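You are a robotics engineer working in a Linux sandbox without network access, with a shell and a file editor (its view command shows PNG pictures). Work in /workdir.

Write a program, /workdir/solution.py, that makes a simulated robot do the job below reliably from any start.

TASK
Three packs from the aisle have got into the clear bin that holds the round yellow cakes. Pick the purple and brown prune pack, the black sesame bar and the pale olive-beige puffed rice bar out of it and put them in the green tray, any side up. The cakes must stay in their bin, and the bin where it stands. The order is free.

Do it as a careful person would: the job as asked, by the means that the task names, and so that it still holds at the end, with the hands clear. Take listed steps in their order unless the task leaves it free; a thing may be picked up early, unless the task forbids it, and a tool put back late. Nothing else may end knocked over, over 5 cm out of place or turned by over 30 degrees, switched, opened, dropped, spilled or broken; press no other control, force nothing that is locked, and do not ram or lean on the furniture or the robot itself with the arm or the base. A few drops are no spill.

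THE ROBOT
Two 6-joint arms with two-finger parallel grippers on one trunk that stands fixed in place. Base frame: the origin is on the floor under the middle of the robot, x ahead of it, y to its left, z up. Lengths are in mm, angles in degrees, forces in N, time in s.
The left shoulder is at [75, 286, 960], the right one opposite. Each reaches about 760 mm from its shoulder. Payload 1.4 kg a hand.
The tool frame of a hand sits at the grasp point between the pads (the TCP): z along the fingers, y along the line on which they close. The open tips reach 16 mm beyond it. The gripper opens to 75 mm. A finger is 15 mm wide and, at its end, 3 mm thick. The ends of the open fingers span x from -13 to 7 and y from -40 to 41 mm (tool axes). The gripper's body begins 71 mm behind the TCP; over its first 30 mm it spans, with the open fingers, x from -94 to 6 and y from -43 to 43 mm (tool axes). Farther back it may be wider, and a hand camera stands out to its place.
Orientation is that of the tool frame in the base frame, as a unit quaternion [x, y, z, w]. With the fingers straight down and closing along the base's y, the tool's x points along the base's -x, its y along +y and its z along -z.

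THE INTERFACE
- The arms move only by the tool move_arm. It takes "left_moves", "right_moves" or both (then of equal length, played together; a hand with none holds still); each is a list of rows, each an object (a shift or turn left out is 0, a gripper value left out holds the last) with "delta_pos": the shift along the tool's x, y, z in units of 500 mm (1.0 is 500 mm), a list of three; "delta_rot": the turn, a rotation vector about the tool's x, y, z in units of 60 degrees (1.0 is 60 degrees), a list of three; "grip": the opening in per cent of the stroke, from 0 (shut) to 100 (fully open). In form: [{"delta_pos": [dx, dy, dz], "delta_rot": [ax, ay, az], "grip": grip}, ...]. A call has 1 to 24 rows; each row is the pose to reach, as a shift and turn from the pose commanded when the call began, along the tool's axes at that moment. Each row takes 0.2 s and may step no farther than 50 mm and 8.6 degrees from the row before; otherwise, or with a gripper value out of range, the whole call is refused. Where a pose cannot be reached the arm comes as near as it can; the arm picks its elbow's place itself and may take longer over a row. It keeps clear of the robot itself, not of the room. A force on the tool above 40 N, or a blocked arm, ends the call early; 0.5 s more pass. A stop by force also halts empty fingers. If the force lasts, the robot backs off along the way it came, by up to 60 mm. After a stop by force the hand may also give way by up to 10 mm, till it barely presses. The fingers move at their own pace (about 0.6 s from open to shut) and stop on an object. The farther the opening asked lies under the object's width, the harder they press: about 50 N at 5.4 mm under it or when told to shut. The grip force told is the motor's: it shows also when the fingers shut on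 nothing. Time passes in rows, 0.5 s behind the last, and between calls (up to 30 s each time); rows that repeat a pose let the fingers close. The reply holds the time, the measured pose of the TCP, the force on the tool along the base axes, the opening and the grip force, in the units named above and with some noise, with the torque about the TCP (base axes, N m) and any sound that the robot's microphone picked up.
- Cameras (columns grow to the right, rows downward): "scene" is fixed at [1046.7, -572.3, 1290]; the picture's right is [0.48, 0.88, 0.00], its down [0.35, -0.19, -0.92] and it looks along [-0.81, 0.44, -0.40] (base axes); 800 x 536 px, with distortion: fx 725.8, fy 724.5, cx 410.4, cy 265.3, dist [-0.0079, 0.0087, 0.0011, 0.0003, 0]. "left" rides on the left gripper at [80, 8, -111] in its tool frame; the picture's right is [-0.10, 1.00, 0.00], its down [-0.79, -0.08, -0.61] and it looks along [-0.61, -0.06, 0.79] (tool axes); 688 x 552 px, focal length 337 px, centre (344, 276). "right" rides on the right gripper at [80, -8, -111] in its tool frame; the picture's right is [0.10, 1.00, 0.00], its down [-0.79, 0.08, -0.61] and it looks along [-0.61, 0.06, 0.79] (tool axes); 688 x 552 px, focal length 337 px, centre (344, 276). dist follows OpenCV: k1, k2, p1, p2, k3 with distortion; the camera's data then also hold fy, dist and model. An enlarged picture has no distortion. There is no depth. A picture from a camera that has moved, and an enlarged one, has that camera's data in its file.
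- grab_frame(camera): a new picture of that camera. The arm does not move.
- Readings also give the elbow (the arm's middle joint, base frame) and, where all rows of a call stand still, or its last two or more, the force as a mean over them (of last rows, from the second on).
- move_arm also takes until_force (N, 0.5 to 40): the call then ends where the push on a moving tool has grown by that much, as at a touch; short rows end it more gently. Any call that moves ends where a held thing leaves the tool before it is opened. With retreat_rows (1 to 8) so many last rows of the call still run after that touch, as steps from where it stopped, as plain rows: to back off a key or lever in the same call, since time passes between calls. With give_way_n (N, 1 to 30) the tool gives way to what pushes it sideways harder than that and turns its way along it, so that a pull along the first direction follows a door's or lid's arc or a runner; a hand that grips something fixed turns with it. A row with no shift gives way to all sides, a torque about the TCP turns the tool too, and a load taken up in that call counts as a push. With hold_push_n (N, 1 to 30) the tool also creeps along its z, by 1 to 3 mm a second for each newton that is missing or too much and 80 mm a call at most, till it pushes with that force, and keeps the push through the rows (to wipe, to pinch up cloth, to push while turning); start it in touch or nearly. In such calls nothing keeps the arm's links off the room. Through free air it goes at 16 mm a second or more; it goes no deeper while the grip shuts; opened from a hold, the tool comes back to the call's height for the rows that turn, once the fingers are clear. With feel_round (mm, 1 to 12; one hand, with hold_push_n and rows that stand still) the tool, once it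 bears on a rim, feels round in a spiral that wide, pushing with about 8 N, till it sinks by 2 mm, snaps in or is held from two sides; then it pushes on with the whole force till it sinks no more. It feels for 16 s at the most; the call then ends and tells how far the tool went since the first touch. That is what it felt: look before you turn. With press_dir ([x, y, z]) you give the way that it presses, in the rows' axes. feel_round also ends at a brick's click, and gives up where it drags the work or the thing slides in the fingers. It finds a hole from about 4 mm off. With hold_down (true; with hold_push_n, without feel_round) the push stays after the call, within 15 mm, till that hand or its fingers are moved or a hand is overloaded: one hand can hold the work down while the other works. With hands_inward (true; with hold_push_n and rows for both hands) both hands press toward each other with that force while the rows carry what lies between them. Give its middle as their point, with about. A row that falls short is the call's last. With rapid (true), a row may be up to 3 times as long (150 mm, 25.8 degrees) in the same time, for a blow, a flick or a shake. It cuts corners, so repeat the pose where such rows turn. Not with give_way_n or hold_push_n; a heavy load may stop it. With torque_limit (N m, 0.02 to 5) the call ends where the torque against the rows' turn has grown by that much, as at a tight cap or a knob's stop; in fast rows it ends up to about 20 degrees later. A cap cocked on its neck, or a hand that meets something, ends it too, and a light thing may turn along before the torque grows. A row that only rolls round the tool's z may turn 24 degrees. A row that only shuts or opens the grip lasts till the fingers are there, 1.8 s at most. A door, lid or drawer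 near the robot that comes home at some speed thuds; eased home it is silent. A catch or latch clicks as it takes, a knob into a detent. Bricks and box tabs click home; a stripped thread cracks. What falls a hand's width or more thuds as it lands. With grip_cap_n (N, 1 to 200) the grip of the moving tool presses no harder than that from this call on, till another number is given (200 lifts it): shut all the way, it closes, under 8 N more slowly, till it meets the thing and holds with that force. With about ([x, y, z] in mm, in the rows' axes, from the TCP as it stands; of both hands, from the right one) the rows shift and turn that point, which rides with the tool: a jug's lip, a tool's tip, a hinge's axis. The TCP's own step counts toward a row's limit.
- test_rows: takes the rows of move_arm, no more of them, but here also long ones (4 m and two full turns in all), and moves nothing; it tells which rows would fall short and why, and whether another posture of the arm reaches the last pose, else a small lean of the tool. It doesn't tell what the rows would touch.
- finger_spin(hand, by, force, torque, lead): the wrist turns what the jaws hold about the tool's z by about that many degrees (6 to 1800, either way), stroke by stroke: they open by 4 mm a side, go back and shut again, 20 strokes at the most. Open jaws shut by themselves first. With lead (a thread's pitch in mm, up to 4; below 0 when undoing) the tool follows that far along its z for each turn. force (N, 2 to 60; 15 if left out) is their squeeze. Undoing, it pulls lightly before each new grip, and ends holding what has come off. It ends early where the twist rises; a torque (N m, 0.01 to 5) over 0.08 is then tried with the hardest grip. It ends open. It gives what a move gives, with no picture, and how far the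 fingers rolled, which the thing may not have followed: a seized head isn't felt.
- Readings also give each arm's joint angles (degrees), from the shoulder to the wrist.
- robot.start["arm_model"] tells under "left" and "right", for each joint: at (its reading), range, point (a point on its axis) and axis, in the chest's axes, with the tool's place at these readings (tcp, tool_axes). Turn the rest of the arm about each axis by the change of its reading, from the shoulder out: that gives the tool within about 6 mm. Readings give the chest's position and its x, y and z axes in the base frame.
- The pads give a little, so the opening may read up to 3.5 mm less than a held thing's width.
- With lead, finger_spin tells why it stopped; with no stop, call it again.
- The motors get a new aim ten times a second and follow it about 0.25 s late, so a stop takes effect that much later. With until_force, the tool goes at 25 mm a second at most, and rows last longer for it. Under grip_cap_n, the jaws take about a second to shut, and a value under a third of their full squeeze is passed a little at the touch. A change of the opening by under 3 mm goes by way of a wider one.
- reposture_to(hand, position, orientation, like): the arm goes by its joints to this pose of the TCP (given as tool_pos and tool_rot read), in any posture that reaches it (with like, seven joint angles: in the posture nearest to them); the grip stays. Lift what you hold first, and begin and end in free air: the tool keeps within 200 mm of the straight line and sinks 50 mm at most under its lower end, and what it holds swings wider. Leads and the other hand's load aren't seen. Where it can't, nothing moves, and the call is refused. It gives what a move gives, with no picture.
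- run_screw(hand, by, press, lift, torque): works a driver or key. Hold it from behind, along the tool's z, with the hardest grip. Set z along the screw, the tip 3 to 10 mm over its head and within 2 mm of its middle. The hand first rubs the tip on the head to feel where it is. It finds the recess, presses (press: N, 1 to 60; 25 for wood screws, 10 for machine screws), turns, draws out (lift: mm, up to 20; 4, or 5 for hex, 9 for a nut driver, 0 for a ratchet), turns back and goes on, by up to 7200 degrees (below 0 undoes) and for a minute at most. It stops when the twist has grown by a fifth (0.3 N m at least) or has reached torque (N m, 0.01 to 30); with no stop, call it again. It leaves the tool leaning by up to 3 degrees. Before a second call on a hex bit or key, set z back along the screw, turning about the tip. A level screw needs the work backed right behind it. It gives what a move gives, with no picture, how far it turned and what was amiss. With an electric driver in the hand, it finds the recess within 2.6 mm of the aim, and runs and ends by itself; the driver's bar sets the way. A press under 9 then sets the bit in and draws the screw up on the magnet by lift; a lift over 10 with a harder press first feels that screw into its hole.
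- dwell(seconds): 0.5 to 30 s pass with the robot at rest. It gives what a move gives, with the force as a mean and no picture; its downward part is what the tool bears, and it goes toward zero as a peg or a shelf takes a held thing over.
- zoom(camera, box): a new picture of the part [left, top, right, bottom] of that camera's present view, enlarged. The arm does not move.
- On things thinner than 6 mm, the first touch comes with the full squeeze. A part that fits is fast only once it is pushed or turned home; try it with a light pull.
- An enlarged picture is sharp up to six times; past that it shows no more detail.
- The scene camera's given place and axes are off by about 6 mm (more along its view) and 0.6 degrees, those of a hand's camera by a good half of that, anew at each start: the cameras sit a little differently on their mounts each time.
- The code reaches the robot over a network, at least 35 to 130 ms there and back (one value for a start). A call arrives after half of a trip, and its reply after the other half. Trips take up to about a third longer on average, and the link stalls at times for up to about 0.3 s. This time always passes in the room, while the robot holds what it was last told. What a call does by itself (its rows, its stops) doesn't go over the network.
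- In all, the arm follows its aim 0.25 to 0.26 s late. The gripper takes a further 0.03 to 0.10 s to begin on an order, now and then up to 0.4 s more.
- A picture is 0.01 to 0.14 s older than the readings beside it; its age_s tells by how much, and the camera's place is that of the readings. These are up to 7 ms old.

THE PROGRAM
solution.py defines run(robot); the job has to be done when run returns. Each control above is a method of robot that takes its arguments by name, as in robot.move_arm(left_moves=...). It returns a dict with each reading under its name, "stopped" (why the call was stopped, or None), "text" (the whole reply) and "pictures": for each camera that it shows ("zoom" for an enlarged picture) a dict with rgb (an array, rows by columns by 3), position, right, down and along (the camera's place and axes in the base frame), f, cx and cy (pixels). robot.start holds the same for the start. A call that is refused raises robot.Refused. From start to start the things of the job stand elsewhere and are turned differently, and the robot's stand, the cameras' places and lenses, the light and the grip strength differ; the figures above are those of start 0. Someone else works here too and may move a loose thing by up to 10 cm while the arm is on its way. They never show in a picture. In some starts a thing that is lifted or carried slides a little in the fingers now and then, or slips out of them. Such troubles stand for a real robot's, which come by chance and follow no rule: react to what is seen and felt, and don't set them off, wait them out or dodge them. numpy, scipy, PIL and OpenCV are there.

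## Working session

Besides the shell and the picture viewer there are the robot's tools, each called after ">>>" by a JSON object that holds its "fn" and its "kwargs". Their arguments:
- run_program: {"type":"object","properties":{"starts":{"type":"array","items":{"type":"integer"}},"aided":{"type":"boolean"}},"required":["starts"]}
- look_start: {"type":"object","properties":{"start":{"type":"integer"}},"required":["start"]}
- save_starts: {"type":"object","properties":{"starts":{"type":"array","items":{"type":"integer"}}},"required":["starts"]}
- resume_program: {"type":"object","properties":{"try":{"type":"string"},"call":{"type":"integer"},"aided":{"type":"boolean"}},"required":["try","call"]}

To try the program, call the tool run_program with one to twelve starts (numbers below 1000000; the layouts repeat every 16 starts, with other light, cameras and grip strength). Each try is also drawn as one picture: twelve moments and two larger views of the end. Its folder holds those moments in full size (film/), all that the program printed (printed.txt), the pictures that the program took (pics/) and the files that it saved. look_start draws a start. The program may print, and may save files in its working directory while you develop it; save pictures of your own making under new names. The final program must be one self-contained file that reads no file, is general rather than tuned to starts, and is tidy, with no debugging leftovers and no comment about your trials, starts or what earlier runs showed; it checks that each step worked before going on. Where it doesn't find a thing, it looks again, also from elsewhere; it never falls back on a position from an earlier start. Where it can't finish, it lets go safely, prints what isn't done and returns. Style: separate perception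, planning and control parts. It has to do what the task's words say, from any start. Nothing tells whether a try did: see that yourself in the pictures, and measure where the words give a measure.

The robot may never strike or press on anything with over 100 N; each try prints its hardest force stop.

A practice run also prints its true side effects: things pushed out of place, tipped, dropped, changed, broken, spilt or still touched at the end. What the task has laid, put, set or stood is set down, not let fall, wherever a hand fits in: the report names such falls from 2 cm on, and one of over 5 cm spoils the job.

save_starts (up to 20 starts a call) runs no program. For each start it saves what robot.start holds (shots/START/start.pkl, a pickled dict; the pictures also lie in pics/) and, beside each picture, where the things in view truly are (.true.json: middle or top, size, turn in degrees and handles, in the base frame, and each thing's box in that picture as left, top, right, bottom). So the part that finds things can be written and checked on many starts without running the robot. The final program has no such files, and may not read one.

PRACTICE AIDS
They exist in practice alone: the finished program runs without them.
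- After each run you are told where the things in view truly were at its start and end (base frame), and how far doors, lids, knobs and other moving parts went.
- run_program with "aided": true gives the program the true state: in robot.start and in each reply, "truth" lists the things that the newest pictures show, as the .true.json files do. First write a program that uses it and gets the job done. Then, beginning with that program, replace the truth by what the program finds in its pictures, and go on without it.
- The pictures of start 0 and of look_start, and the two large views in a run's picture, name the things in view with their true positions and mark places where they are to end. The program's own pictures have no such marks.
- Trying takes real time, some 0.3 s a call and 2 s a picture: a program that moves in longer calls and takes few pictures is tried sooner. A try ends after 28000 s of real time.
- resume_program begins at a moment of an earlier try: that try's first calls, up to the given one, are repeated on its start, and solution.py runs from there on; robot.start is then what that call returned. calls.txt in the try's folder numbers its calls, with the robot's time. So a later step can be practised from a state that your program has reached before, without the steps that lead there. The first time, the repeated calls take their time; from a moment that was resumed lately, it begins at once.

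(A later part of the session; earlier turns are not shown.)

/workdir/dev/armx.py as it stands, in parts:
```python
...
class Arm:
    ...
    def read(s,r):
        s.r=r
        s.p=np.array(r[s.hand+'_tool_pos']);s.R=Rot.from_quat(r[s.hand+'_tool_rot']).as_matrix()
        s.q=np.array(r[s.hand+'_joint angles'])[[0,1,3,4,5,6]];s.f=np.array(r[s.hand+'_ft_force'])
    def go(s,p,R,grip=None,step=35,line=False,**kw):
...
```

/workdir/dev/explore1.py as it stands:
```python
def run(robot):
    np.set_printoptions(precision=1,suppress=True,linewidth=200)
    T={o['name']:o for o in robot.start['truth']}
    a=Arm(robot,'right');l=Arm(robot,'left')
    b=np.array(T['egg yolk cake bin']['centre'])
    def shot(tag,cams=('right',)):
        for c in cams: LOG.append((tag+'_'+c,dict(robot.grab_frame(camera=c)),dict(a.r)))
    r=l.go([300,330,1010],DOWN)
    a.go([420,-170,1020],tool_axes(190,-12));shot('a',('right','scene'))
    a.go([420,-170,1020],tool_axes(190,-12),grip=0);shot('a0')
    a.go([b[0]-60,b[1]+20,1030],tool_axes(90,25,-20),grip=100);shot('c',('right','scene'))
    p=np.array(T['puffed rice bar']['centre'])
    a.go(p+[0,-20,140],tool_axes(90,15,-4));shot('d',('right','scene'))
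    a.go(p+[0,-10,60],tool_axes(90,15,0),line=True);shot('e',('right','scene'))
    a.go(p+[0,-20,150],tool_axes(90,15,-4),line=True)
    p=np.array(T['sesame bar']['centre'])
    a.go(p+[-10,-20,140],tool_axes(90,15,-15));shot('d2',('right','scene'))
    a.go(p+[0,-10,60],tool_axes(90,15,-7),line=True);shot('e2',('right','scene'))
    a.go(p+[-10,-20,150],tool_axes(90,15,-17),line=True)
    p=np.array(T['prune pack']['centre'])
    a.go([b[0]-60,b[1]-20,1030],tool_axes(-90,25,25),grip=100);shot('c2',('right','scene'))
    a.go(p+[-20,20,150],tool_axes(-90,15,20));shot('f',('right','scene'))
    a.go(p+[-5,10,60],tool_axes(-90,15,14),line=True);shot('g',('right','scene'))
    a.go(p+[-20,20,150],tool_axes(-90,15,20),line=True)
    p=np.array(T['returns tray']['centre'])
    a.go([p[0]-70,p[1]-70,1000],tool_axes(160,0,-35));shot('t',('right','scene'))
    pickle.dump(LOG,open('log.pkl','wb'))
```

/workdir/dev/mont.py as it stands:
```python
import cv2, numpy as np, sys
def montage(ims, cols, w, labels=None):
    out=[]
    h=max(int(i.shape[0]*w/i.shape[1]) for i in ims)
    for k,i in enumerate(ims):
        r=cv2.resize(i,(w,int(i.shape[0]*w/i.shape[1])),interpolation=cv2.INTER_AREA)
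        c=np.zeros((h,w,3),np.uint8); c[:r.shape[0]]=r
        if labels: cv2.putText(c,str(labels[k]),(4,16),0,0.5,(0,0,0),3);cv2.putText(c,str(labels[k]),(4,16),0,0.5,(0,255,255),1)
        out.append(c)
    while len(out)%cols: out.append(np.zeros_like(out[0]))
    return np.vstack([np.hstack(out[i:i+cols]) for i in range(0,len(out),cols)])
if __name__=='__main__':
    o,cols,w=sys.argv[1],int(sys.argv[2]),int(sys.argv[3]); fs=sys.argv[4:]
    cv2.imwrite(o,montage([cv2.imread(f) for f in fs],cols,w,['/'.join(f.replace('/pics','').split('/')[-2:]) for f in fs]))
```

View /tmp/m.jpg

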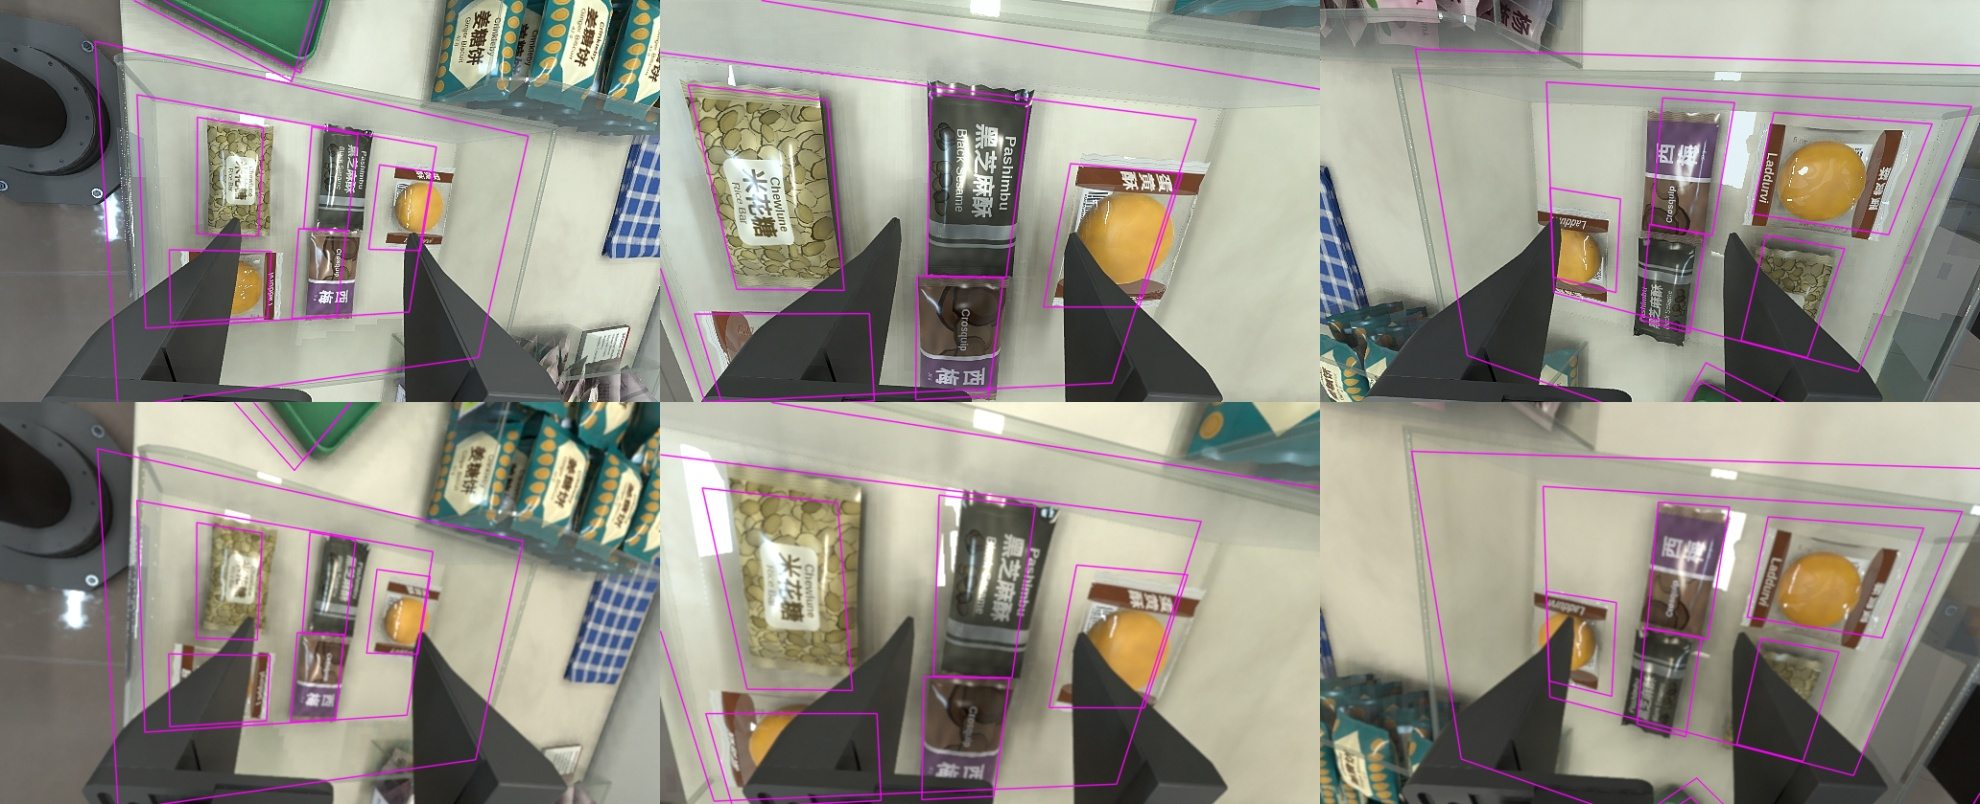

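```bash
cd /workdir; mkdir -p src; cat > src/a_head.py <<'E'
"""Move the three stray packs out of the cake bin and set them down in the green tray.

Lengths are in mm and angles in degrees.  A pose is a 4 x 4 matrix in the base frame.
"""
from dataclasses import dataclass, field, replace

import cv2
import numpy as np
from scipy.spatial.transform import Rotation

# ======================================================================================
# The things of the job
# ======================================================================================

PRUNE, SESAME, RICE = "prune pack", "sesame bar", "puffed rice bar"
CAKE, TRAY, BIN = "cake", "tray", "bin"
PACKS = (RICE, SESAME, PRUNE)
SIZE = {PRUNE: (104, 56, 22), SESAME: (104, 52, 21), RICE: (104, 58, 28),
        CAKE: (96, 74, 30), TRAY: (210, 190, 30), BIN: (320, 220, 125)}
COUNTER_Z = 800.0
FLOOR_Z = COUNTER_Z + 3.5           # inside the bin and the tray
RIM_Z = COUNTER_Z + SIZE[BIN][2]
STROKE = 75.0                       # full opening of a gripper


# ======================================================================================
# Geometry
# ======================================================================================

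def turn(vector):
    """Rotation matrices from rotation vectors in degrees."""
    vector = np.asarray(vector, float)
    flat = Rotation.from_rotvec(vector.reshape(-1, 3), degrees=True).as_matrix()
    return flat.reshape(vector.shape + (3,))


def turn_vector(matrix):
    return Rotation.from_matrix(matrix).as_rotvec(degrees=True)


def about(axis, angle):
    """Rotation matrices about the axis "x", "y" or "z"."""
    return turn(np.multiply.outer(angle, np.eye(3)["xyz".index(axis)]))


def make_pose(axes, position):
    axes, position = np.asarray(axes, float), np.asarray(position, float)
    pose = np.zeros(np.broadcast_shapes(axes.shape[:-2], position.shape[:-1]) + (4, 4))
    pose[..., :3, :3], pose[..., :3, 3], pose[..., 3, 3] = axes, position, 1
    return pose


def shifted(pose, shift):
    return make_pose(pose[..., :3, :3], pose[..., :3, 3] + shift)


def apply(pose, points):
    """Points (n x 3) given in the frame of each pose, in the base frame."""
    return points @ np.swapaxes(pose[..., :3, :3], -1, -2) + pose[..., None, :3, 3]


def tool_axes(heading, lean=0.0):
    """Fingers down with the camera's side toward heading, and that side raised by lean."""
    return about("z", heading) @ about("x", 180.0) @ about("y", lean)


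def grid(*values):
    """Every combination of the values, one in each row."""
    return np.stack(np.meshgrid(*values, indexing="ij"), -1).reshape(-1, len(values)).astype(float)


@dataclass
class Thing:
    kind: str
    pose: np.ndarray        # of its middle, with x along its length
    score: float = 1.0      # how well the picture bore it out

    @property
    def xy(self):
        return self.pose[:2, 3]

    @property
    def yaw(self):
        return np.degrees(np.arctan2(self.pose[1, 0], self.pose[0, 0]))

    @property
    def half(self):
        return np.array(SIZE[self.kind]) / 2

    def local(self, points):
        return (points - self.pose[:3, 3]) @ self.pose[:3, :3]

    def outside_by(self, points):
        """Signed distance of points from the thing's outline, seen from above."""
        over = np.abs(self.local(points)[..., :2]) - self.half[:2]
        return np.linalg.norm(np.maximum(over, 0), axis=-1) + np.minimum(over.max(-1), 0)

    def corners(self):
        return apply(self.pose, grid([-1, 1], [-1, 1], [0]) * self.half)


@dataclass
class Layout:
    """Where the things are, as far as that is known."""
    packs: dict = field(default_factory=dict)
    cakes: list = field(default_factory=list)
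    tray: Thing = None
    bin: Thing = None


E
cat > src/c_kin.py <<'E'
# ======================================================================================
# Planning
# ======================================================================================

class Kinematics:
    """Closed-form model of one arm: a turning base, three pitch joints and a two-axis wrist."""

    JOINTS = [0, 1, 3, 4, 5, 6]                     # the readings that belong to real joints
    UPRIGHT = np.array([0, 0, 0, 0, 90, 0.0])       # readings with the arm straight up
    ANGLE_MARGIN, STRETCH_MARGIN = 3.5, 7.0
    TILTS = np.arange(0, 61, 1.5)

    def __init__(self, start, hand):
        model = start["arm_model"][hand]
        chest = make_pose(np.transpose(start["chest axes"]), start["chest position"])
        points = apply(chest, np.vstack([np.array(model["point"])[self.JOINTS], model["tcp"]]))
        axes = np.array(model["axis"])[self.JOINTS] @ chest[:3, :3].T
        for joint, angle in enumerate(self.UPRIGHT - np.array(model["at"])[self.JOINTS]):
            swing = turn(axes[joint] * angle)
            points[joint:] = (points[joint:] - points[joint]) @ swing.T + points[joint]
            axes[joint:] = axes[joint:] @ swing.T
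        self.sign = np.sign(axes.sum(1))
        self.limits = np.array(model["range"])[self.JOINTS] + [self.ANGLE_MARGIN, -self.ANGLE_MARGIN]
        self.base = np.array([points[0, 0], points[0, 1], points[1, 2]])
        wrist = np.array([points[5, 0], points[5, 1], points[4, 2]])
        chain = np.array([self.base, points[1], points[2], points[3], wrist, points[6]])
        self.links = np.diff(chain, axis=0) * [1, 0, 1]

    def pose(self, joints):
        angles = (np.asarray(joints) - self.UPRIGHT) * self.sign
        axes = about("z", angles[..., 0])
        position = self.base + axes @ self.links[0]
        for joint in (1, 2, 3):
            axes = axes @ about("y", angles[..., joint])
            position = position + axes @ self.links[joint]
        axes = axes @ about("x", angles[..., 4]) @ about("z", angles[..., 5])
        return make_pose(axes, position + axes @ self.links[4])

    def joints(self, pose):
        """The elbow-up joint readings for poses, and whether each is comfortably in reach."""
        axes = pose[..., :3, :3]
        wrist = pose[..., :3, 3] - axes @ self.links[4] - self.base
        swing = np.arctan2(wrist[..., 1], wrist[..., 0])
        cos, sin = np.cos(swing)[..., None], np.sin(swing)[..., None]
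        outward = cos * axes[..., 0, :] + sin * axes[..., 1, :]
        sideways = cos * axes[..., 1, :] - sin * axes[..., 0, :]
        pitch = np.arctan2(outward[..., 2], axes[..., 2, 2]) % (2 * np.pi)
        wag = -np.arcsin(np.clip(sideways[..., 2], -1, 1))
        roll = np.arctan2(sideways[..., 0], sideways[..., 1])

        shoulder, upper, fore, last = self.links[:4, 2] + 1j * self.links[:4, 0]
        goal = (wrist[..., 2] + 1j * np.hypot(wrist[..., 0], wrist[..., 1])
                - shoulder - last * np.exp(1j * pitch))
        bend = (abs(goal) ** 2 - abs(upper) ** 2 - abs(fore) ** 2) / (2 * abs(upper * fore))
        elbow = np.arccos(np.clip(bend, -1, 1)) - np.angle(fore / upper)
        lift = np.angle(goal / (upper + fore * np.exp(1j * elbow)))

        angles = np.stack([swing, lift, elbow, pitch - lift - elbow, wag, roll], -1)
        joints = np.degrees(angles) * self.sign + self.UPRIGHT
        within = ((joints >= self.limits[:, 0]) & (joints <= self.limits[:, 1])).all(-1)
        return joints, within & (abs(goal) <= abs(upper) + abs(fore) - self.STRETCH_MARGIN)

    def bearing(self, xy):
        """Direction in which the arm reaches for a place."""
        away = np.asarray(xy)[..., :2] - self.base[:2]
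        return np.degrees(np.arctan2(away[..., 1], away[..., 0]))

    def ease(self, poses):
        """Point the fingers outward by the least tilt that brings each pose within reach.

        Returns the poses and their tilts; the tilt is infinite where none helps.
        """
        eased = np.array(poses).reshape(-1, 4, 4)
        tilts = np.full(len(eased), np.inf)
        hinge = about("z", self.bearing(eased[:, :2, 3])) @ [0, -1.0, 0]
        for tilt in self.TILTS:
            waiting = np.flatnonzero(np.isinf(tilts))
            if not len(waiting):
                break
            trial = eased[waiting]
            trial[:, :3, :3] = turn(hinge[waiting] * tilt) @ trial[:, :3, :3]
            good = self.joints(trial)[1]
            eased[waiting[good]], tilts[waiting[good]] = trial[good], tilt
        return eased.reshape(np.shape(poses)), tilts.reshape(np.shape(poses)[:-2])


E
cat > /tmp/t.py <<'E'
exec(open('src/a_head.py').read()+open('src/c_kin.py').read())
import pickle,time
np.set_printoptions(precision=1,suppress=True,linewidth=200)
d=pickle.load(open('shots/0/start.pkl','rb'))
K={h:Kinematics(d,h) for h in('left','right')}
for h in K: print(K[h].links,K[h].sign,K[h].base)
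L=pickle.load(open('runs/003_start0/log.pkl','rb'))
for _,_,e in L[::4]:
  for h in K:
    q=np.array(e[h+'_joint angles'])[[0,1,3,4,5,6]]
    T=make_pose(Rotation.from_quat(e[h+'_tool_rot']).as_matrix(),e[h+'_tool_pos'])
    print(h,K[h].pose(q)[:3,3]-T[:3,3],turn_vector(K[h].pose(q)[:3,:3].T@T[:3,:3]),K[h].joints(T)[0]-q,K[h].joints(T)[1])
k=K['right']
for lean in (0,10,20,30):
  print('lean',lean)
  for r in (500,550,600,640,680,700):
    hs=np.arange(180,300,10.)
    print(r,k.ease(make_pose(tool_axes(hs,lean),[60+r,-300,828]))[1])
E
python3 /tmp/t.py
```

```text
[[ 20.   -0.    0. ]
 [ -0.1   0.  264. ]
 [-59.9  -0.  245. ]
 [ -0.1  -0.   74. ]
 [ 44.    0.  166.3]] [-1.  1.  1.  1. -1. -1.] [ 60.3 300.  960. ]
[[ 20.    0.    0. ]
 [ -0.   -0.  264. ]
 [-59.9   0.  245. ]
 [  0.   -0.   74. ]
 [ 44.   -0.  166.2]] [1. 1. 1. 1. 1. 1.] [  60.1 -300.   960. ]
left [-0.1 -0.2  0.1] [-0.  -0.1 -0. ] [-0.  -0.1  0.1 -0.1  0.  -0. ] True
right [ 0.1 -0.1 -0.4] [ 0.1 -0.1  0. ] [ 0.1 -0.1 -0.  -0.   0.1  0.1] True
left [0.1 0.2 0.1] [-0.  -0.1  0.1] [ 0.1 -0.1  0.1 -0.1  0.  -0. ] True
right [0.2 0.1 0.9] [0.  0.  0.1] [-0.  -0.   0.2 -0.2 -0.   0. ] True
left [0.5 0.2 0.1] [-0.   0.   0.1] [ 0.1 -0.1  0.1 -0.   0.  -0. ] True
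right [ 0.1  0.1 -0.2] [ 0.1 -0.   0. ] [-0.   0.  -0.1  0.1 -0.  -0. ] True
left [ 0.6  0.1 -0.2] [-0.   0.   0.1] [ 0.  -0.1  0.1  0.1  0.  -0.1] True
right [ 0.4 -0.1 -0.1] [-0.1  0.   0. ] [ 0.  -0.2  0.5 -0.3 -0.   0.1] True
left [ 0.3  0.1 -0.2] [-0.  0. -0.] [ 0.  -0.1  0.   0.1  0.   0. ] True
right [-0.   0.3 -0.4] [-0.1  0.   0.1] [-0.   0.1 -0.3  0.3 -0.   0.1] True
left [ 0.5 -0.2 -0.1] [-0.1  0.  -0. ] [ 0.  -0.1  0.1  0.   0.1  0. ] True
right [ 0.2 -0.6 -0. ] [-0.   0.1  0. ] [ 0.1  0.  -0.  -0.  -0.   0.1] True
lean 0
500 [7.5 7.5 6.  6.  4.5 3.  1.5 0.  0.  0.  0.  0. ]
550 [19.5 18.  18.  18.  16.5 15.  13.5 12.  10.5  9.   7.5  4.5]
600 [30.  30.  30.  28.5 28.5 27.  25.5 24.  22.5 21.  18.  16.5]
640 [40.5 39.  39.  39.  37.5 36.  36.  34.5 31.5 30.  28.5 27. ]
680 [49.5 49.5 49.5 49.5 48.  46.5 46.5 45.  42.  40.5 39.  37.5]
700 [55.5 55.5 55.5 55.5 54.  52.5 52.5 51.  49.5 46.5 45.  43.5]
lean 10
500 [16.5 16.5 16.5 15.  13.5 10.5  7.5  4.5  1.5  0.   0.   0. ]
550 [28.5 28.5 28.5 27.  25.5 22.5 19.5 16.5 13.5 10.5  6.   3. ]
600 [40.5 40.5 39.  39.  36.  34.5 31.5 28.5 25.5 22.5 18.  15. ]
640 [49.5 49.5 49.5 48.  46.5 45.  42.  39.  36.  33.  28.5 25.5]
680 [60.  60.  60.  58.5 57.  55.5 54.  51.  48.  43.5 40.5 36. ]
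700 [ inf  inf  inf  inf  inf  inf 60.  57.  54.  51.  46.5 43.5]
lean 20
500 [27.  27.  25.5 24.  21.  18.  15.   9.   4.5  0.   0.   0. ]
550 [39.  39.  37.5 36.  33.  31.5 27.  22.5 18.  12.   6.   0. ]
600 [51.  49.5 49.5 48.  46.5 43.5 39.  36.  30.  25.5 19.5 13.5]
640 [60.  60.  58.5 57.  55.5 54.  51.  46.5 42.  36.  30.  24. ]
680 [ inf  inf  inf  inf  inf  inf  inf 58.5 55.5 49.5 43.5 37.5]
700 [ inf  inf  inf  inf  inf  inf  inf  inf  inf 58.5 51.  45. ]
lean 30
500 [37.5 37.5 36.  33.  31.5 27.  22.5 16.5  9.   0.   0.   0. ]
550 [49.5 48.  48.  46.5 43.5 40.5 36.  30.  22.5 15.   6.   0. ]
600 [60.  60.  60.  58.5 55.5 52.5 49.5 43.5 37.5 30.  21.  12. ]
640 [ inf  inf  inf  inf  inf  inf 60.  55.5 49.5 42.  34.5 24. ]
680 [ inf  inf  inf  inf  inf  inf  inf  inf  inf 60.  51.  40.5]
700 [ inf  inf  inf  inf  inf  inf  inf  inf  inf  inf  inf 52.5]
```

```bash
cd /workdir; cat > src/d_plan.py <<'E'
TIP = 16.0                  # how far the fingertips reach beyond the TCP
CRUISE_Z = RIM_Z + 65       # TCP height at which a held pack clears the bins


def hand_points(opening):
    """Points on the fingers, the body and the camera of a hand, in its tool frame."""
    points = []
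    for z in np.arange(TIP, -61, -9.5):
        heel = np.interp(-z, [-TIP, 0, 20, 40, 56], [-10, -18, -30, -52, -94])
        thickness = np.interp(-z, [-TIP, 10, 60], [3, 8, 26])
        across = np.linspace(heel, 7, int((7 - heel) // 12) + 2)
        for side in (-1, 1):
            points.append(grid(across, side * (opening / 2 + np.array([0, thickness])), [z]))
    wide = max(opening / 2 + 26, 43)
    points.append(grid(np.linspace(-94, 6, 9), np.linspace(-wide, wide, 10), [-71]))
    points.append(grid([-94, -44, 6], [-43, 0, 43], [-86, -101, -130, -160]))
    points.append(grid([20, 35, 50, 70, 102], [-20, 0, 20], [-119]))
    points.append(grid([86], [-20, 0, 20], [-103, -135]))
    return np.vstack(points)


def pack_points(kind):
    """Points on a pillow-shaped pack, in its own frame."""
    unit = grid(np.linspace(-1, 1, 9), np.linspace(-1, 1, 5), [-1, 1])
    unit[:, 2] *= np.sqrt((1 - unit[:, 0] ** 6) * (1 - 0.8 * unit[:, 1] ** 4))
    return unit * np.array(SIZE[kind]) / 2


def clearance(points, things):
    """Least distance of each set of points from the things; bins and trays count as their walls."""
    least = np.full(points.shape[:-2], 200.0)
    for thing in things:
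        aside = thing.outside_by(points)
        if thing.kind in (BIN, TRAY):
            aside = np.abs(aside + 2) - 2
        above = thing.local(points)[..., 2] - thing.half[2]
        distance = (np.hypot(np.maximum(aside, 0), np.maximum(above, 0))
                    + np.minimum(np.maximum(aside, above), 0))
        least = np.minimum(least, distance.min(-1))
    return least


def shortfall(value, wanted):
    return np.maximum(wanted - value, 0)


@dataclass
class Grasp:
    pose: np.ndarray        # of the tool, in the frame of the pack
    opening: float
    cost: float


def plan_grasp(kinematics, pack, layout):
    """The roomiest grip across the pack's width that this arm can take, or None."""
    flip, lean, slide, roll = grid([0, 180], np.arange(-30, 36, 5), [-20, -10, 0, 10, 20], [-10, 0, 10]).T
    axes = about("x", roll) @ tool_axes(flip, lean)
    poses, tilt = kinematics.ease(pack.pose @ make_pose(axes, np.outer(slide, [1, 0, 0])))
    others = layout.cakes + [other for other in layout.packs.values() if other.kind != pack.kind]
    best = None
    for opening in (STROKE, SIZE[pack.kind][1] + 11):
        hand = hand_points(opening)
        tips = apply(poses, hand[hand[:, 2] == TIP])
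        rise = 2 - pack.half[2] - pack.local(tips)[..., 2].min(-1)
        along = poses[:, :3, 2]
        trial = shifted(poses, along * (rise / (along @ pack.pose[:3, 2]))[:, None])
        points = apply(trial, hand)
        skew = np.degrees(np.arcsin(np.abs(trial[:, :3, 1] @ pack.pose[:3, 2])))
        to_walls, to_rim = clearance(points, [layout.bin]), clearance(points, [layout.tray])
        to_others = clearance(points, others)
        cost = (0.1 * np.abs(lean - 10) + 0.3 * np.abs(slide) + 0.3 * skew + 0.04 * skew ** 2
                + 0.3 * (STROKE - opening) + 0.04 * shortfall(to_walls, 28) ** 2
                + 0.3 * shortfall(to_rim, 7) ** 2 + 0.2 * shortfall(to_others, 7) ** 2)
        cost[np.isinf(tilt) | (skew > 16) | (to_walls < 4) | (to_rim < 0) | (to_others < -6)] = np.inf
        index = cost.argmin()
        if cost[index] < (best.cost if best else np.inf):
            best = Grasp(np.linalg.inv(pack.pose) @ trial[index], opening, cost[index])
    return best


@dataclass
class Spots:
    """The ways in which one arm could set one pack down."""
    kind: str
    xy: np.ndarray
    yaw: np.ndarray
    tool: np.ndarray
    cost: np.ndarray

    def only(self, index):
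        return Spots(self.kind, self.xy[index], self.yaw[index], self.tool[index], self.cost[index])


RELEASE_GAP = 10.0          # how much wider than the pack the fingers open to let it go
MAX_TILT = 27.0             # of a pack as it is set down


def plan_spots(kinematics, kind, grip, layout):
    """Free places in the tray for a pack that is held with the tool at grip."""
    tray, (length, width, _) = layout.tray, SIZE[kind]
    u, v, twist = grid(np.arange(-66, 67, 6), np.arange(-54, 55, 6), np.arange(0, 360, 15)).T
    packs = tray.pose @ make_pose(about("z", twist), np.c_[u, v, 0 * u])
    outline = np.vstack([grid([-1, 1], [-1, 1], [0]) * [length / 2, width / 2, 0],
                         grid([-10, 10], [-width / 2 - 8, width / 2 + 8], [0])])
    inset = -tray.outside_by(apply(packs, outline)).max(-1) - 4
    packs, inset = packs[inset > 3], inset[inset > 3]

    tools, tilt = kinematics.ease(packs @ grip)
    packs, inset, tools, tilt = (a[tilt <= MAX_TILT] for a in (packs, inset, tools, tilt))
    hand = hand_points(width + RELEASE_GAP)
    load = np.vstack([hand, apply(np.linalg.inv(grip), pack_points(kind))])
    tools[:, 2, 3] += FLOOR_Z + 2 - apply(tools, load)[..., 2].min(-1)

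    others = [other for other in layout.packs.values() if other.kind != kind]
    points = apply(tools, hand)
    to_walls = clearance(points, [layout.bin])
    to_others = clearance(points, others + [tray])
    cost = (0.015 * tilt ** 2 + 0.15 * shortfall(inset, 12) ** 2
            + 0.04 * shortfall(to_walls, 30) ** 2 + 0.1 * shortfall(to_others, 8) ** 2)
    spots = Spots(kind, packs[:, :2, 3], np.degrees(np.arctan2(packs[:, 1, 0], packs[:, 0, 0])), tools, cost)
    for other in others:
        lying = Spots(other.kind, other.xy[None], np.array([other.yaw]), None, None)
        spots.cost = spots.cost + crowding(lying, spots)[0]
    return spots.only((to_walls > 12) & (to_others > 0) & np.isfinite(spots.cost))


def rectangle_gaps(first, first_half, second, second_half):
    """Gap between each rectangle of the first spots and each of the second; below 0 they overlap."""
    apart = (second.xy[None] - first.xy[:, None]) @ [1, 1j]
    a, b = np.exp(-1j * np.radians(first.yaw))[:, None], np.exp(-1j * np.radians(second.yaw))[None]
    cos, sin = np.abs((a / b).real), np.abs((a / b).imag)
    gaps = []
    for local, own, other in ((apart * a, first_half, second_half), (apart * b, second_half, first_half)):
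        gaps.append(np.abs(local.real) - own[0] - other[0] * cos - other[1] * sin)
        gaps.append(np.abs(local.imag) - own[1] - other[0] * sin - other[1] * cos)
    return np.max(gaps, axis=0)


def crowding(earlier, later):
    """Cost of setting a pack down, fingers and all, on each later spot beside each earlier one."""
    lying, laid = np.array(SIZE[earlier.kind]) / 2, np.array(SIZE[later.kind]) / 2
    gap = np.minimum(rectangle_gaps(earlier, lying, later, laid),
                     rectangle_gaps(earlier, lying, later, [14, laid[1] + 8]))
    return np.where(gap > 2, 0.15 * shortfall(gap, 12) ** 2, np.inf)


def arrange(wishes, beam=1500):
    """Choose one spot for each pack, in the order of laying, so that all fit; return the first."""
    if not all(len(spots.cost) for spots in wishes):
        return None
    chosen, cost = np.arange(len(wishes[0].cost))[:, None], wishes[0].cost
    for count, spots in enumerate(wishes[1:], 1):
        total = cost[:, None] + spots.cost
        for earlier in range(count):
            total = total + crowding(wishes[earlier], spots)[chosen[:, earlier]]
        rows, columns = np.nonzero(np.isfinite(total))
        if not len(rows):
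            return None
        chosen, cost = np.c_[chosen[rows], columns], total[rows, columns]
    return wishes[0].only(chosen[cost.argmin(), 0]), cost.min()


def straight_path(start, goal, step):
    """Poses along the straight line, close enough together for one row each."""
    shift, swing = goal[:3, 3] - start[:3, 3], turn_vector(goal[:3, :3] @ start[:3, :3].T)
    count = int(max(np.linalg.norm(shift) / step, np.linalg.norm(swing) / 6)) + 1
    share = np.arange(1, count + 1)[:, None] / count
    return make_pose(turn(share * swing) @ start[:3, :3], start[:3, 3] + share * shift)


def cruise_path(kinematics, start, goal):
    """Poses from one place above the bins to another, turning the wrist the way it can go."""
    first, last = kinematics.joints(start)[0], kinematics.joints(goal)[0]
    shift = goal[:3, 3] - start[:3, 3]
    count = int(max(np.linalg.norm(shift) / 25, np.abs(last - first).max() / 5)) + 1
    share = np.arange(1, count + 1)[:, None] / count
    poses = kinematics.pose(first + share * (last - first))
    poses[:, :3, 3] = start[:3, 3] + share * shift
    return kinematics.ease(poses)[0]


E
cat > /tmp/t.py <<'E'
exec(open('src/a_head.py').read()+open('src/c_kin.py').read()+open('src/d_plan.py').read())
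import pickle,time,json
np.set_printoptions(precision=1,suppress=True,linewidth=200)
def thing(o):
    k={'egg cake pack':CAKE,'returns tray':TRAY,'egg yolk cake bin':BIN}.get(o['name'],o['name'])
    if k in SIZE: return Thing(k,make_pose(about('z',o['yaw']+(90 if k==BIN else 0)),np.array(o['centre'])+([1.5,0,0] if k==BIN else 0)))
for s in range(16):
    d=pickle.load(open(f'shots/{s}/start.pkl','rb'))
    K={h:Kinematics(d,h) for h in('left','right')}
    L=Layout()
    for c in ['scene','left','right']:
        for o in json.load(open(f'shots/{s}/pics/000_{c}.true.json'))['things']:
            t=thing(o)
            if not t: continue
            if t.kind in PACKS:L.packs[t.kind]=t
            elif t.kind==CAKE:L.cakes.append(t)
            else: setattr(L,t.kind,t)
    t0=time.time()
    G={k:plan_grasp(K['right'],L.packs[k],L) for k in PACKS}
    if s in(0,3,6):
      for k,g in G.items(): T=L.packs[k].pose@g.pose;print(k,g.cost,g.opening,T[:3,3],T[:3,2],K['right'].joints(T),clearance(apply(T,hand_points(75)),[L.bin]))
    t1=time.time()
    S=[plan_spots(K['right'],k,G[k].pose,L) for k in PACKS]
    t2=time.time()
    r=[arrange(S[:n]) for n in (3,2,1)]
    print(s,L.tray.xy,round(np.linalg.norm(L.tray.xy-[60,-300])),[len(x.cost) for x in S],[x and round(x[1]) for x in r],round(t1-t0,2),round(t2-t1,2),round(time.time()-t2,2))
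E
python3 /tmp/t.py
```

```text
bash:  1255 Killed                     python3 /tmp/t.py
```

```bash
cd /workdir; python3 - <<'E'
s=open('src/d_plan.py').read()
a=s.index('def arrange('); b=s.index('def straight_path')
s=s[:a]+'''def arrange(wishes):
    """The spot for the first of up to three packs that leaves the best room for the rest, or None."""
    if not all(len(spots.cost) for spots in wishes):
        return None
    first, rest = wishes[0], wishes[1:]
    beside = [crowding(first, spots) + spots.cost for spots in rest]
    total = first.cost + sum(costs.min(1) for costs in beside)
    if len(rest) == 2:
        between, best = crowding(*rest), np.inf
        for index in total.argsort():
            if total[index] >= best:
                break
            second, third = (np.flatnonzero(costs[index] < best) for costs in beside)
            pairs = between[np.ix_(second, third)] + beside[0][index, second, None] + beside[1][index, third]
            total[index] = first.cost[index] + pairs.min()
            best = min(best, total[index])
    return (first.only(total.argmin()), total.min()) if np.isfinite(total.min()) else None


'''+s[b:]
open('src/d_plan.py','w').write(s)
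E
python3 /tmp/t.py
```

```text
puffed rice bar 11.467003894898237 75.0 [ 466.9 -115.   828.8] [-0.2 -0.  -1. ] (array([ 17.9,  51. ,  66.6,  71.9,  86.9, 107.7]), np.True_) 18.690053846962584
sesame bar 1.3775815446630362 75.0 [ 569.3 -109.6  824.9] [-0.   0.3 -0.9] (array([ 10.7,  70.1,  35.2,  72.8,  71.8, 100.9]), np.True_) 25.243049142580343
prune pack 3.084489316331841 75.0 [ 564.7 -209.6  823.8] [ 0.  -0.1 -1. ] (array([ 16. ,  68.7,  33.9,  76.5,  93.3, -74.2]), np.True_) 21.09531628261864
0 [456. 112.] 571 [2159, 1133, 2167] [30, 0, 0] 0.72 1.14 2.17
1 [401. 153.] 567 [2338, 2423, 1408] [9, 0, 0] 0.65 1.1 2.7
2 [485. 160.] 626 [956, 433, 796] [48, 4, 0] 0.62 0.55 0.27
puffed rice bar 11.938647994619451 75.0 [417.2 -67.2 830.3] [-0.2  0.2 -1. ] (array([ 22.7,  40.9,  86.7,  57.8,  76.9, 112.9]), np.True_) 16.888465458565747
sesame bar 2.20055681804794 75.0 [519.  -56.7 822.3] [ 0.   0.1 -1. ] (array([ 21.9,  58. ,  55.2,  64.9,  85.4, 112. ]), np.True_) 21.479730032337738
prune pack 1.5952421341191618 75.0 [ 515.  -157.2  824.3] [ 0.  -0.3 -1. ] (array([ 27.2,  70.5,  34.2,  83.1, 105.1, -62.1]), np.True_) 24.187356235117868
3 [424. 196.] 615 [829, 1033, 602] [63, 3, 0] 0.87 0.53 0.3
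4 [429. 147.] 580 [2051, 2072, 1222] [27, 1, 0] 0.79 0.94 2.55
5 [437. 153.] 589 [1016, 1514, 674] [55, 1, 0] 0.89 0.78 0.5
puffed rice bar 11.467003894898237 75.0 [466.9 -65.  828.8] [-0.2 -0.  -1. ] (array([ 23.7,  56. ,  57.4,  75.8,  86. , 113.4]), np.True_) 18.690053846962584
sesame bar 2.1390790698361615 75.0 [568.6 -59.2 825.2] [ 0.   0.3 -1. ] (array([ 16.9,  68.4,  37.7,  67.2,  75.5, 107.1]), np.True_) 22.3341215835692
prune pack 5.87315877667351 75.0 [ 563.8 -159.3  826.6] [ 0.1 -0.1 -1. ] (array([ 21.8,  69.6,  31.7,  74.6,  95.3, -68.2]), np.False_) 20.413484517928417
6 [517. 148.] 640 [365, 153, 316] [None, 8, 2] 0.57 0.42 0.02
7 [499. 125.] 611 [1314, 1134, 1186] [28, 6, 0] 0.8 0.69 0.79
8 [475.  82.] 564 [1853, 1793, 1828] [19, 0, 0] 0.79 1.24 1.92
9 [483. 108.] 588 [1710, 1637, 1757] [22, 1, 0] 0.84 0.96 1.51
10 [470. 124.] 590 [714, 468, 666] [None, 2, 0] 0.84 0.82 0.14
11 [435. 196.] 622 [741, 929, 551] [45, 8, 0] 0.57 0.48 0.24
12 [482. 157.] 622 [1062, 659, 938] [38, 9, 0] 0.57 0.56 0.33
13 [449. 204.] 637 [711, 503, 422] [None, 9, 1] 0.59 0.42 0.1
14 [447. 142.] 587 [2004, 1971, 1235] [15, 2, 0] 0.8 0.91 1.81
15 [448. 141.] 587 [998, 1401, 707] [17, 1, 0] 0.83 0.76 0.41
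```

```bash
cd /workdir; sed -i 's/\[-20, -10, 0, 10, 20\], \[-10, 0, 10\])/[-20, -10, 0, 10, 20], [-10, -5, 0, 5, 10])/' src/d_plan.py
cat > dev/aided1.py <<'E'
import pickle
LOG=[]
class Arm:
    def __init__(s,robot,hand):
        s.robot,s.hand=robot,hand;s.kin=Kinematics(robot.start,hand);s.read(robot.start);s.cmd=s.pose.copy()
    def read(s,r):
        s.r=r;h=s.hand
        s.pose=make_pose(Rotation.from_quat(r[h+'_tool_rot']).as_matrix(),r[h+'_tool_pos']);s.opening=r[h+'_opening']
    def follow(s,path,opening=None,tag='',**kw):
        for i in range(0,len(path),20):
            part=path[i:i+20];rel=np.linalg.inv(s.cmd)@part
            rows=[{'delta_pos':(T[:3,3]/500).tolist(),'delta_rot':(turn_vector(T[:3,:3])/60).tolist()} for T in rel]
            if opening is not None:
                for r in rows:r['grip']=100*opening/STROKE
            r=s.robot.move_arm(**{s.hand+'_moves':rows},**kw);s.read(r);s.cmd=part[-1]
            extra=[l for l in r['text'].split('\n') if not l.startswith(('left','right','chest','t:'))]
            print(f"{r['t']:.1f}",s.hand[0],tag,s.pose[:3,3],'err',s.pose[:3,3]-s.cmd[:3,3],'f',r[s.hand+'_ft_force'],'op',s.opening,r[s.hand+'_grip_force'],r['stopped'] or '',extra or '')
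            if r['stopped']: s.cmd=s.pose.copy();return False
        return True
    def line(s,goal,step=20,**kw): return s.follow(s.kin.ease(straight_path(s.cmd,goal,step))[0],**kw)
    def cruise(s,goal,**kw): return s.follow(cruise_path(s.kin,s.cmd,s.kin.ease(goal)[0]),**kw)
    def corrected(s,goal):
        return make_pose(s.cmd[:3,:3]@s.pose[:3,:3].T@goal[:3,:3],goal[:3,3]+s.cmd[:3,3]-s.pose[:3,3])
def thing(o):
    k={'egg cake pack':CAKE,'returns tray':TRAY,'egg yolk cake bin':BIN}.get(o['name'],o['name'])
    if k in SIZE: return Thing(k,make_pose(about('z',o['yaw']+(90 if k==BIN else 0)),np.array(o['centre'])+([1.5,0,0] if k==BIN else 0)))
def run(robot):
    np.set_printoptions(precision=1,suppress=True,linewidth=200)
    L=Layout()
    def upd(truth):
        cakes=[]
        for o in truth:
            t=thing(o)
            if not t: continue
            old=L.packs.get(t.kind) if t.kind in PACKS else getattr(L,t.kind,None)
            if old and np.linalg.norm(old.pose[:3,3]-t.pose[:3,3])>3: print('   MOVED',t.kind,old.pose[:3,3],round(old.yaw),'->',o['centre'],o['yaw'],o['tilt'])
            if t.kind in PACKS:L.packs[t.kind]=t
            elif t.kind==CAKE:cakes.append(t)
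            else: setattr(L,t.kind,t)
        if len(cakes)>=len(L.cakes):L.cakes=cakes
    upd(robot.start['truth'])
    a=Arm(robot,'right');l=Arm(robot,'left')
    def shot(tag,arm=a,cam=None):
        cam=cam or arm.hand;r=robot.grab_frame(camera=cam);upd(r['truth'])
        p=dict(r['pictures'][cam]);p['rgb']=cv2.imencode('.png',p['rgb'])[1]
        LOG.append(dict(tag=tag,cam=cam,pic=p,truth=r['truth'],read={k:v for k,v in arm.r.items() if k not in('pictures','truth')}))
    def hover(T,h):
        return shifted(T,np.r_[-T[:2,2]*min(h,100)*0.8,h])
    l.cruise(make_pose(tool_axes(170,-12),[290,380,1010]));shot('park',l)
    a.cruise(make_pose(tool_axes(190,-12),[L.bin.xy[0]-120,L.bin.xy[1],1020]));shot('over')
    a.cruise(make_pose(tool_axes(110,20),[*(L.tray.xy*.5+L.bin.xy*.5-[40,40]),1040]));shot('over2')
    try:
      for n,k in enumerate(PACKS):
        for att in range(3):
            if L.tray.outside_by(L.packs[k].pose[:3,3])<-25:break
            for h in (160,160,75,30):
                g=plan_grasp(a.kin,L.packs[k],L)
                if not g: break
                T=L.packs[k].pose@g.pose
                if h==160:
                    if np.linalg.norm(hover(T,h)[:3,3]-a.cmd[:3,3])<5: continue
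                    a.cruise(hover(T,h),opening=g.opening,tag='hover '+k)
                else: a.line(a.corrected(hover(T,h)) if h<50 else hover(T,h),tag=f'down{h}')
                shot(f'{k[:3]}{h}')
            if not g: print('NO GRASP');break
            a.line(a.corrected(T),step=8,tag='down')
            a.follow(a.cmd[None],opening=0,grip_cap_n=20,tag='close');shot(k[:3]+'closed')
            a.line(hover(T,170),tag='lift');shot(k[:3]+'lifted')
            if a.opening<30: continue
            r=None
            for m in (3,2,1):
                ks=PACKS[n:n+m];gs=[g]+[plan_grasp(a.kin,L.packs[x],L) for x in ks[1:]]
                r=r or arrange([plan_spots(a.kin,x,y.pose,L) for x,y in zip(ks,gs) if y])
            if not r:
                print('NO ROOM');r=arrange([plan_spots(a.kin,k,g.pose,replace(L,packs={}))])
            P=r[0].tool;print('   spot',r[0].xy,r[0].yaw,r[1])
            a.cruise(hover(P,160),tag='carry');shot(k[:3]+'carried')
            a.line(hover(P,40),tag='low');shot(k[:3]+'low')
            a.line(a.corrected(P),step=8,tag='set');shot(k[:3]+'set',cam='scene')
            a.follow(a.cmd[None],opening=SIZE[k][1]+RELEASE_GAP,tag='open')
            a.line(hover(P,165),tag='up');shot(k[:3]+'up')
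      a.cruise(make_pose(tool_axes(190,-12),[L.bin.xy[0]-120,L.bin.xy[1]-40,1020]));shot('over')
      l.cruise(make_pose(tool_axes(160,-5),[*(L.tray.xy-[50,-20]),990]));shot('lend',l)
    finally:
        pickle.dump((LOG,{k:v for k,v in robot.start.items() if k!='pictures'}),open('log.pkl','wb'))
E
cat src/a_head.py src/c_kin.py src/d_plan.py dev/aided1.py > solution.py
```

```text
(no output)
```

>>> {"fn": "run_program", "kwargs": {"starts": [1], "aided": true}}

```text
start 1: the program crashed; ended at 24 s after 15 calls; force stops 0; side effects: rice is still touched; picture: runs/004_start1/film.png
truly, at the start (base frame, mm): prune pack middle [515.0, -210.0, 815.0], turned -90.0 degrees; returns tray middle [401.0, 153.0, 815.0], turned 0.0 degrees; sesame bar middle [519.0, -106.0, 814.0], turned -90.0 degrees; puffed rice bar middle [415.0, -115.0, 818.0], turned -90.0 degrees; egg cake pack middle [410.0, -220.0, 819.0], turned 0.0 degrees; egg yolk cake bin middle [499.0, -160.0, 862.0], turned -90.0 degrees; ginger biscuit pack middle [656.0, 139.0, 878.0], turned -88.0 degrees; ginger biscuit pack middle [639.0, 34.0, 834.0], turned -91.0 degrees; ginger biscuit pack middle [641.0, 140.0, 833.0], turned -91.0 degrees; bayberry sachet middle [640.0, -462.0, 849.0], turned 173.0 degrees
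truly, at the end (base frame, mm): prune pack middle [515.0, -210.0, 815.0], turned -90.0 degrees; returns tray middle [401.0, 153.0, 815.0], turned 0.0 degrees; sesame bar middle [519.0, -106.0, 814.0], turned -90.0 degrees; puffed rice bar middle [415.0, -116.0, 823.0]; egg yolk cake bin middle [499.0, -160.0, 862.0], turned -90.0 degrees; egg cake pack middle [410.0, -220.0, 819.0], turned 0.0 degrees; egg cake pack middle [610.0, -130.0, 819.0], turned -90.0 degrees; ginger biscuit pack middle [639.0, 34.0, 834.0], turned -91.0 degrees; ginger biscuit pack middle [704.0, 32.0, 880.0], turned -91.0 degrees; top left bench drawer middle [536.0, 150.0, 657.0], slid to 0.0 (shut 0.0, open 400.0); bayberry sachet middle [669.0, -348.0, 813.0], turned 68.0 degrees; ginger biscuit pack middle [641.0, 140.0, 833.0], turned -91.0 degrees; bayberry sachet middle [666.0, -351.0, 880.0], turned 61.0 degrees; bayberry sachet middle [663.0, -366.0, 846.0], turned -149.0 degrees; bayberry sachet middle [689.0, -334.0, 897.0], turned -92.0 degrees; ginger biscuit pack middle [656.0, 139.0, 878.0], turned -88.0 degrees
truly, parts that move: top left bench drawer slides from 0 (shut) to 400 (open) mm: 0 at the start, 0 to 0 on the way, 0 at the end
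3.4 l  [ 285.5  379.5 1008.1] err [-4.5 -0.5 -1.9] f [-0.8, -2.1, -1.3] op 74.9 0.0  
7.2 r  [ 378.5 -162.1 1018.7] err [-2.  -2.1 -1.3] f [-0.8, -1.1, -0.2] op 74.7 0.0  
11.1 r  [ 411.4  -45.  1042.1] err [ 0.6 -1.5  2.1] f [-5.6, -3.0, -3.8] op 74.7 0.1  
13.0 r hover puffed rice bar [ 423.2 -111.7  983. ] err [ 0.6  3.3 -2.2] f [3.4, 1.7, 0.9] op 69.1 0.0  
15.4 r down75 [ 422.  -113.9  905.8] err [1.1 1.1 5.6] f [0.7, 0.7, 2.5] op 69.1 0.1  
17.1 r down30 [ 419.  -114.8  855.5] err [2.4 1.3 5.9] f [0.2, 0.2, 1.8] op 69.1 0.1  
18.6 r down [ 416.2 -115.4  826.1] err [3.  0.9 6.8] f [-1.3, -0.1, 3.3] op 69.1 0.1  
23.8 r close [ 415.7 -114.9  827.1] err [2.5 1.4 7.8] f [-3.5, -0.9, 4.6] op 12.2 16.1  
Traceback (most recent call last):
  File "solution.py", line 447, in run
    a.follow(a.cmd[None],opening=0,grip_cap_n=20,tag='close');shot(k[:3]+'closed')
                                                              ~~~~^^^^^^^^^^^^^^^^
  File "solution.py", line 424, in shot
    cam=cam or arm.hand;r=robot.grab_frame(camera=cam);upd(r['truth'])
                                                       ~~~^^^^^^^^^^^^
  File "solution.py", line 413, in upd
    t=thing(o)
  File "solution.py", line 406, in thing
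    if k in SIZE: return Thing(k,make_pose(about('z',o['yaw']+(90 if k==BIN else 0)),np.array(o['centre'])+([1.5,0,0] if k==BIN else 0)))
                                                     ~^^^^^^^
KeyError: 'yaw'
```

```bash
cd /workdir; python3 dev/mont.py /tmp/m.jpg 2 688 $(ls runs/004_start1/pics/*_right.png | tail -n 2)
```

```text
(no output)
```

View /tmp/m.jpg

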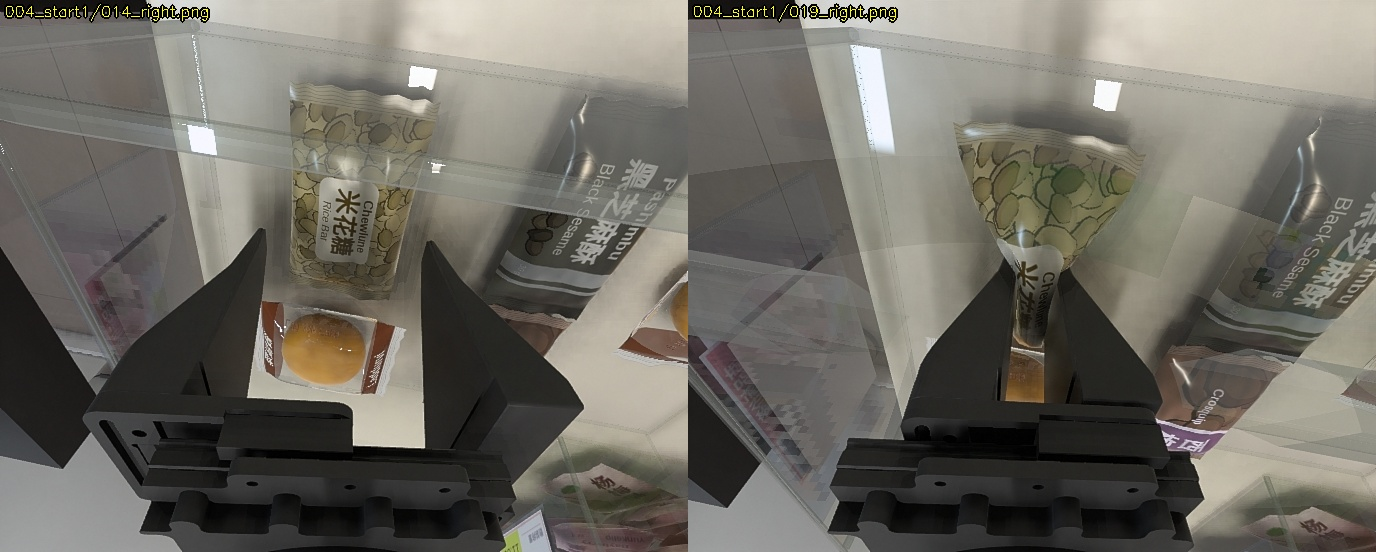

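```bash
cd /workdir; sed -i 's/0.1 \* np.abs(lean - 10)/0.4 * np.abs(lean - 20)/' src/d_plan.py
python3 - <<'E'
s=open('dev/aided1.py').read()
s=s.replace("o['yaw']+(90","o.get('yaw',-90)+(90").replace("'->',o['centre'],o['yaw'],o['tilt'])","'->',o)")
s=s.replace("""            a.follow(a.cmd[None],opening=0,grip_cap_n=20,tag='close');shot(k[:3]+'closed')
""","""            for op in (55,50,45,40,35,30): a.follow(np.array([a.cmd]*2),opening=op,tag=f'close{op}')
            shot(k[:3]+'closed')
""").replace("if a.opening<30: continue","if L.packs[k].pose[2,3]<900: continue")
open('dev/aided1.py','w').write(s)
E
cat src/a_head.py src/c_kin.py src/d_plan.py dev/aided1.py > solution.py
```

```text
(no output)
```

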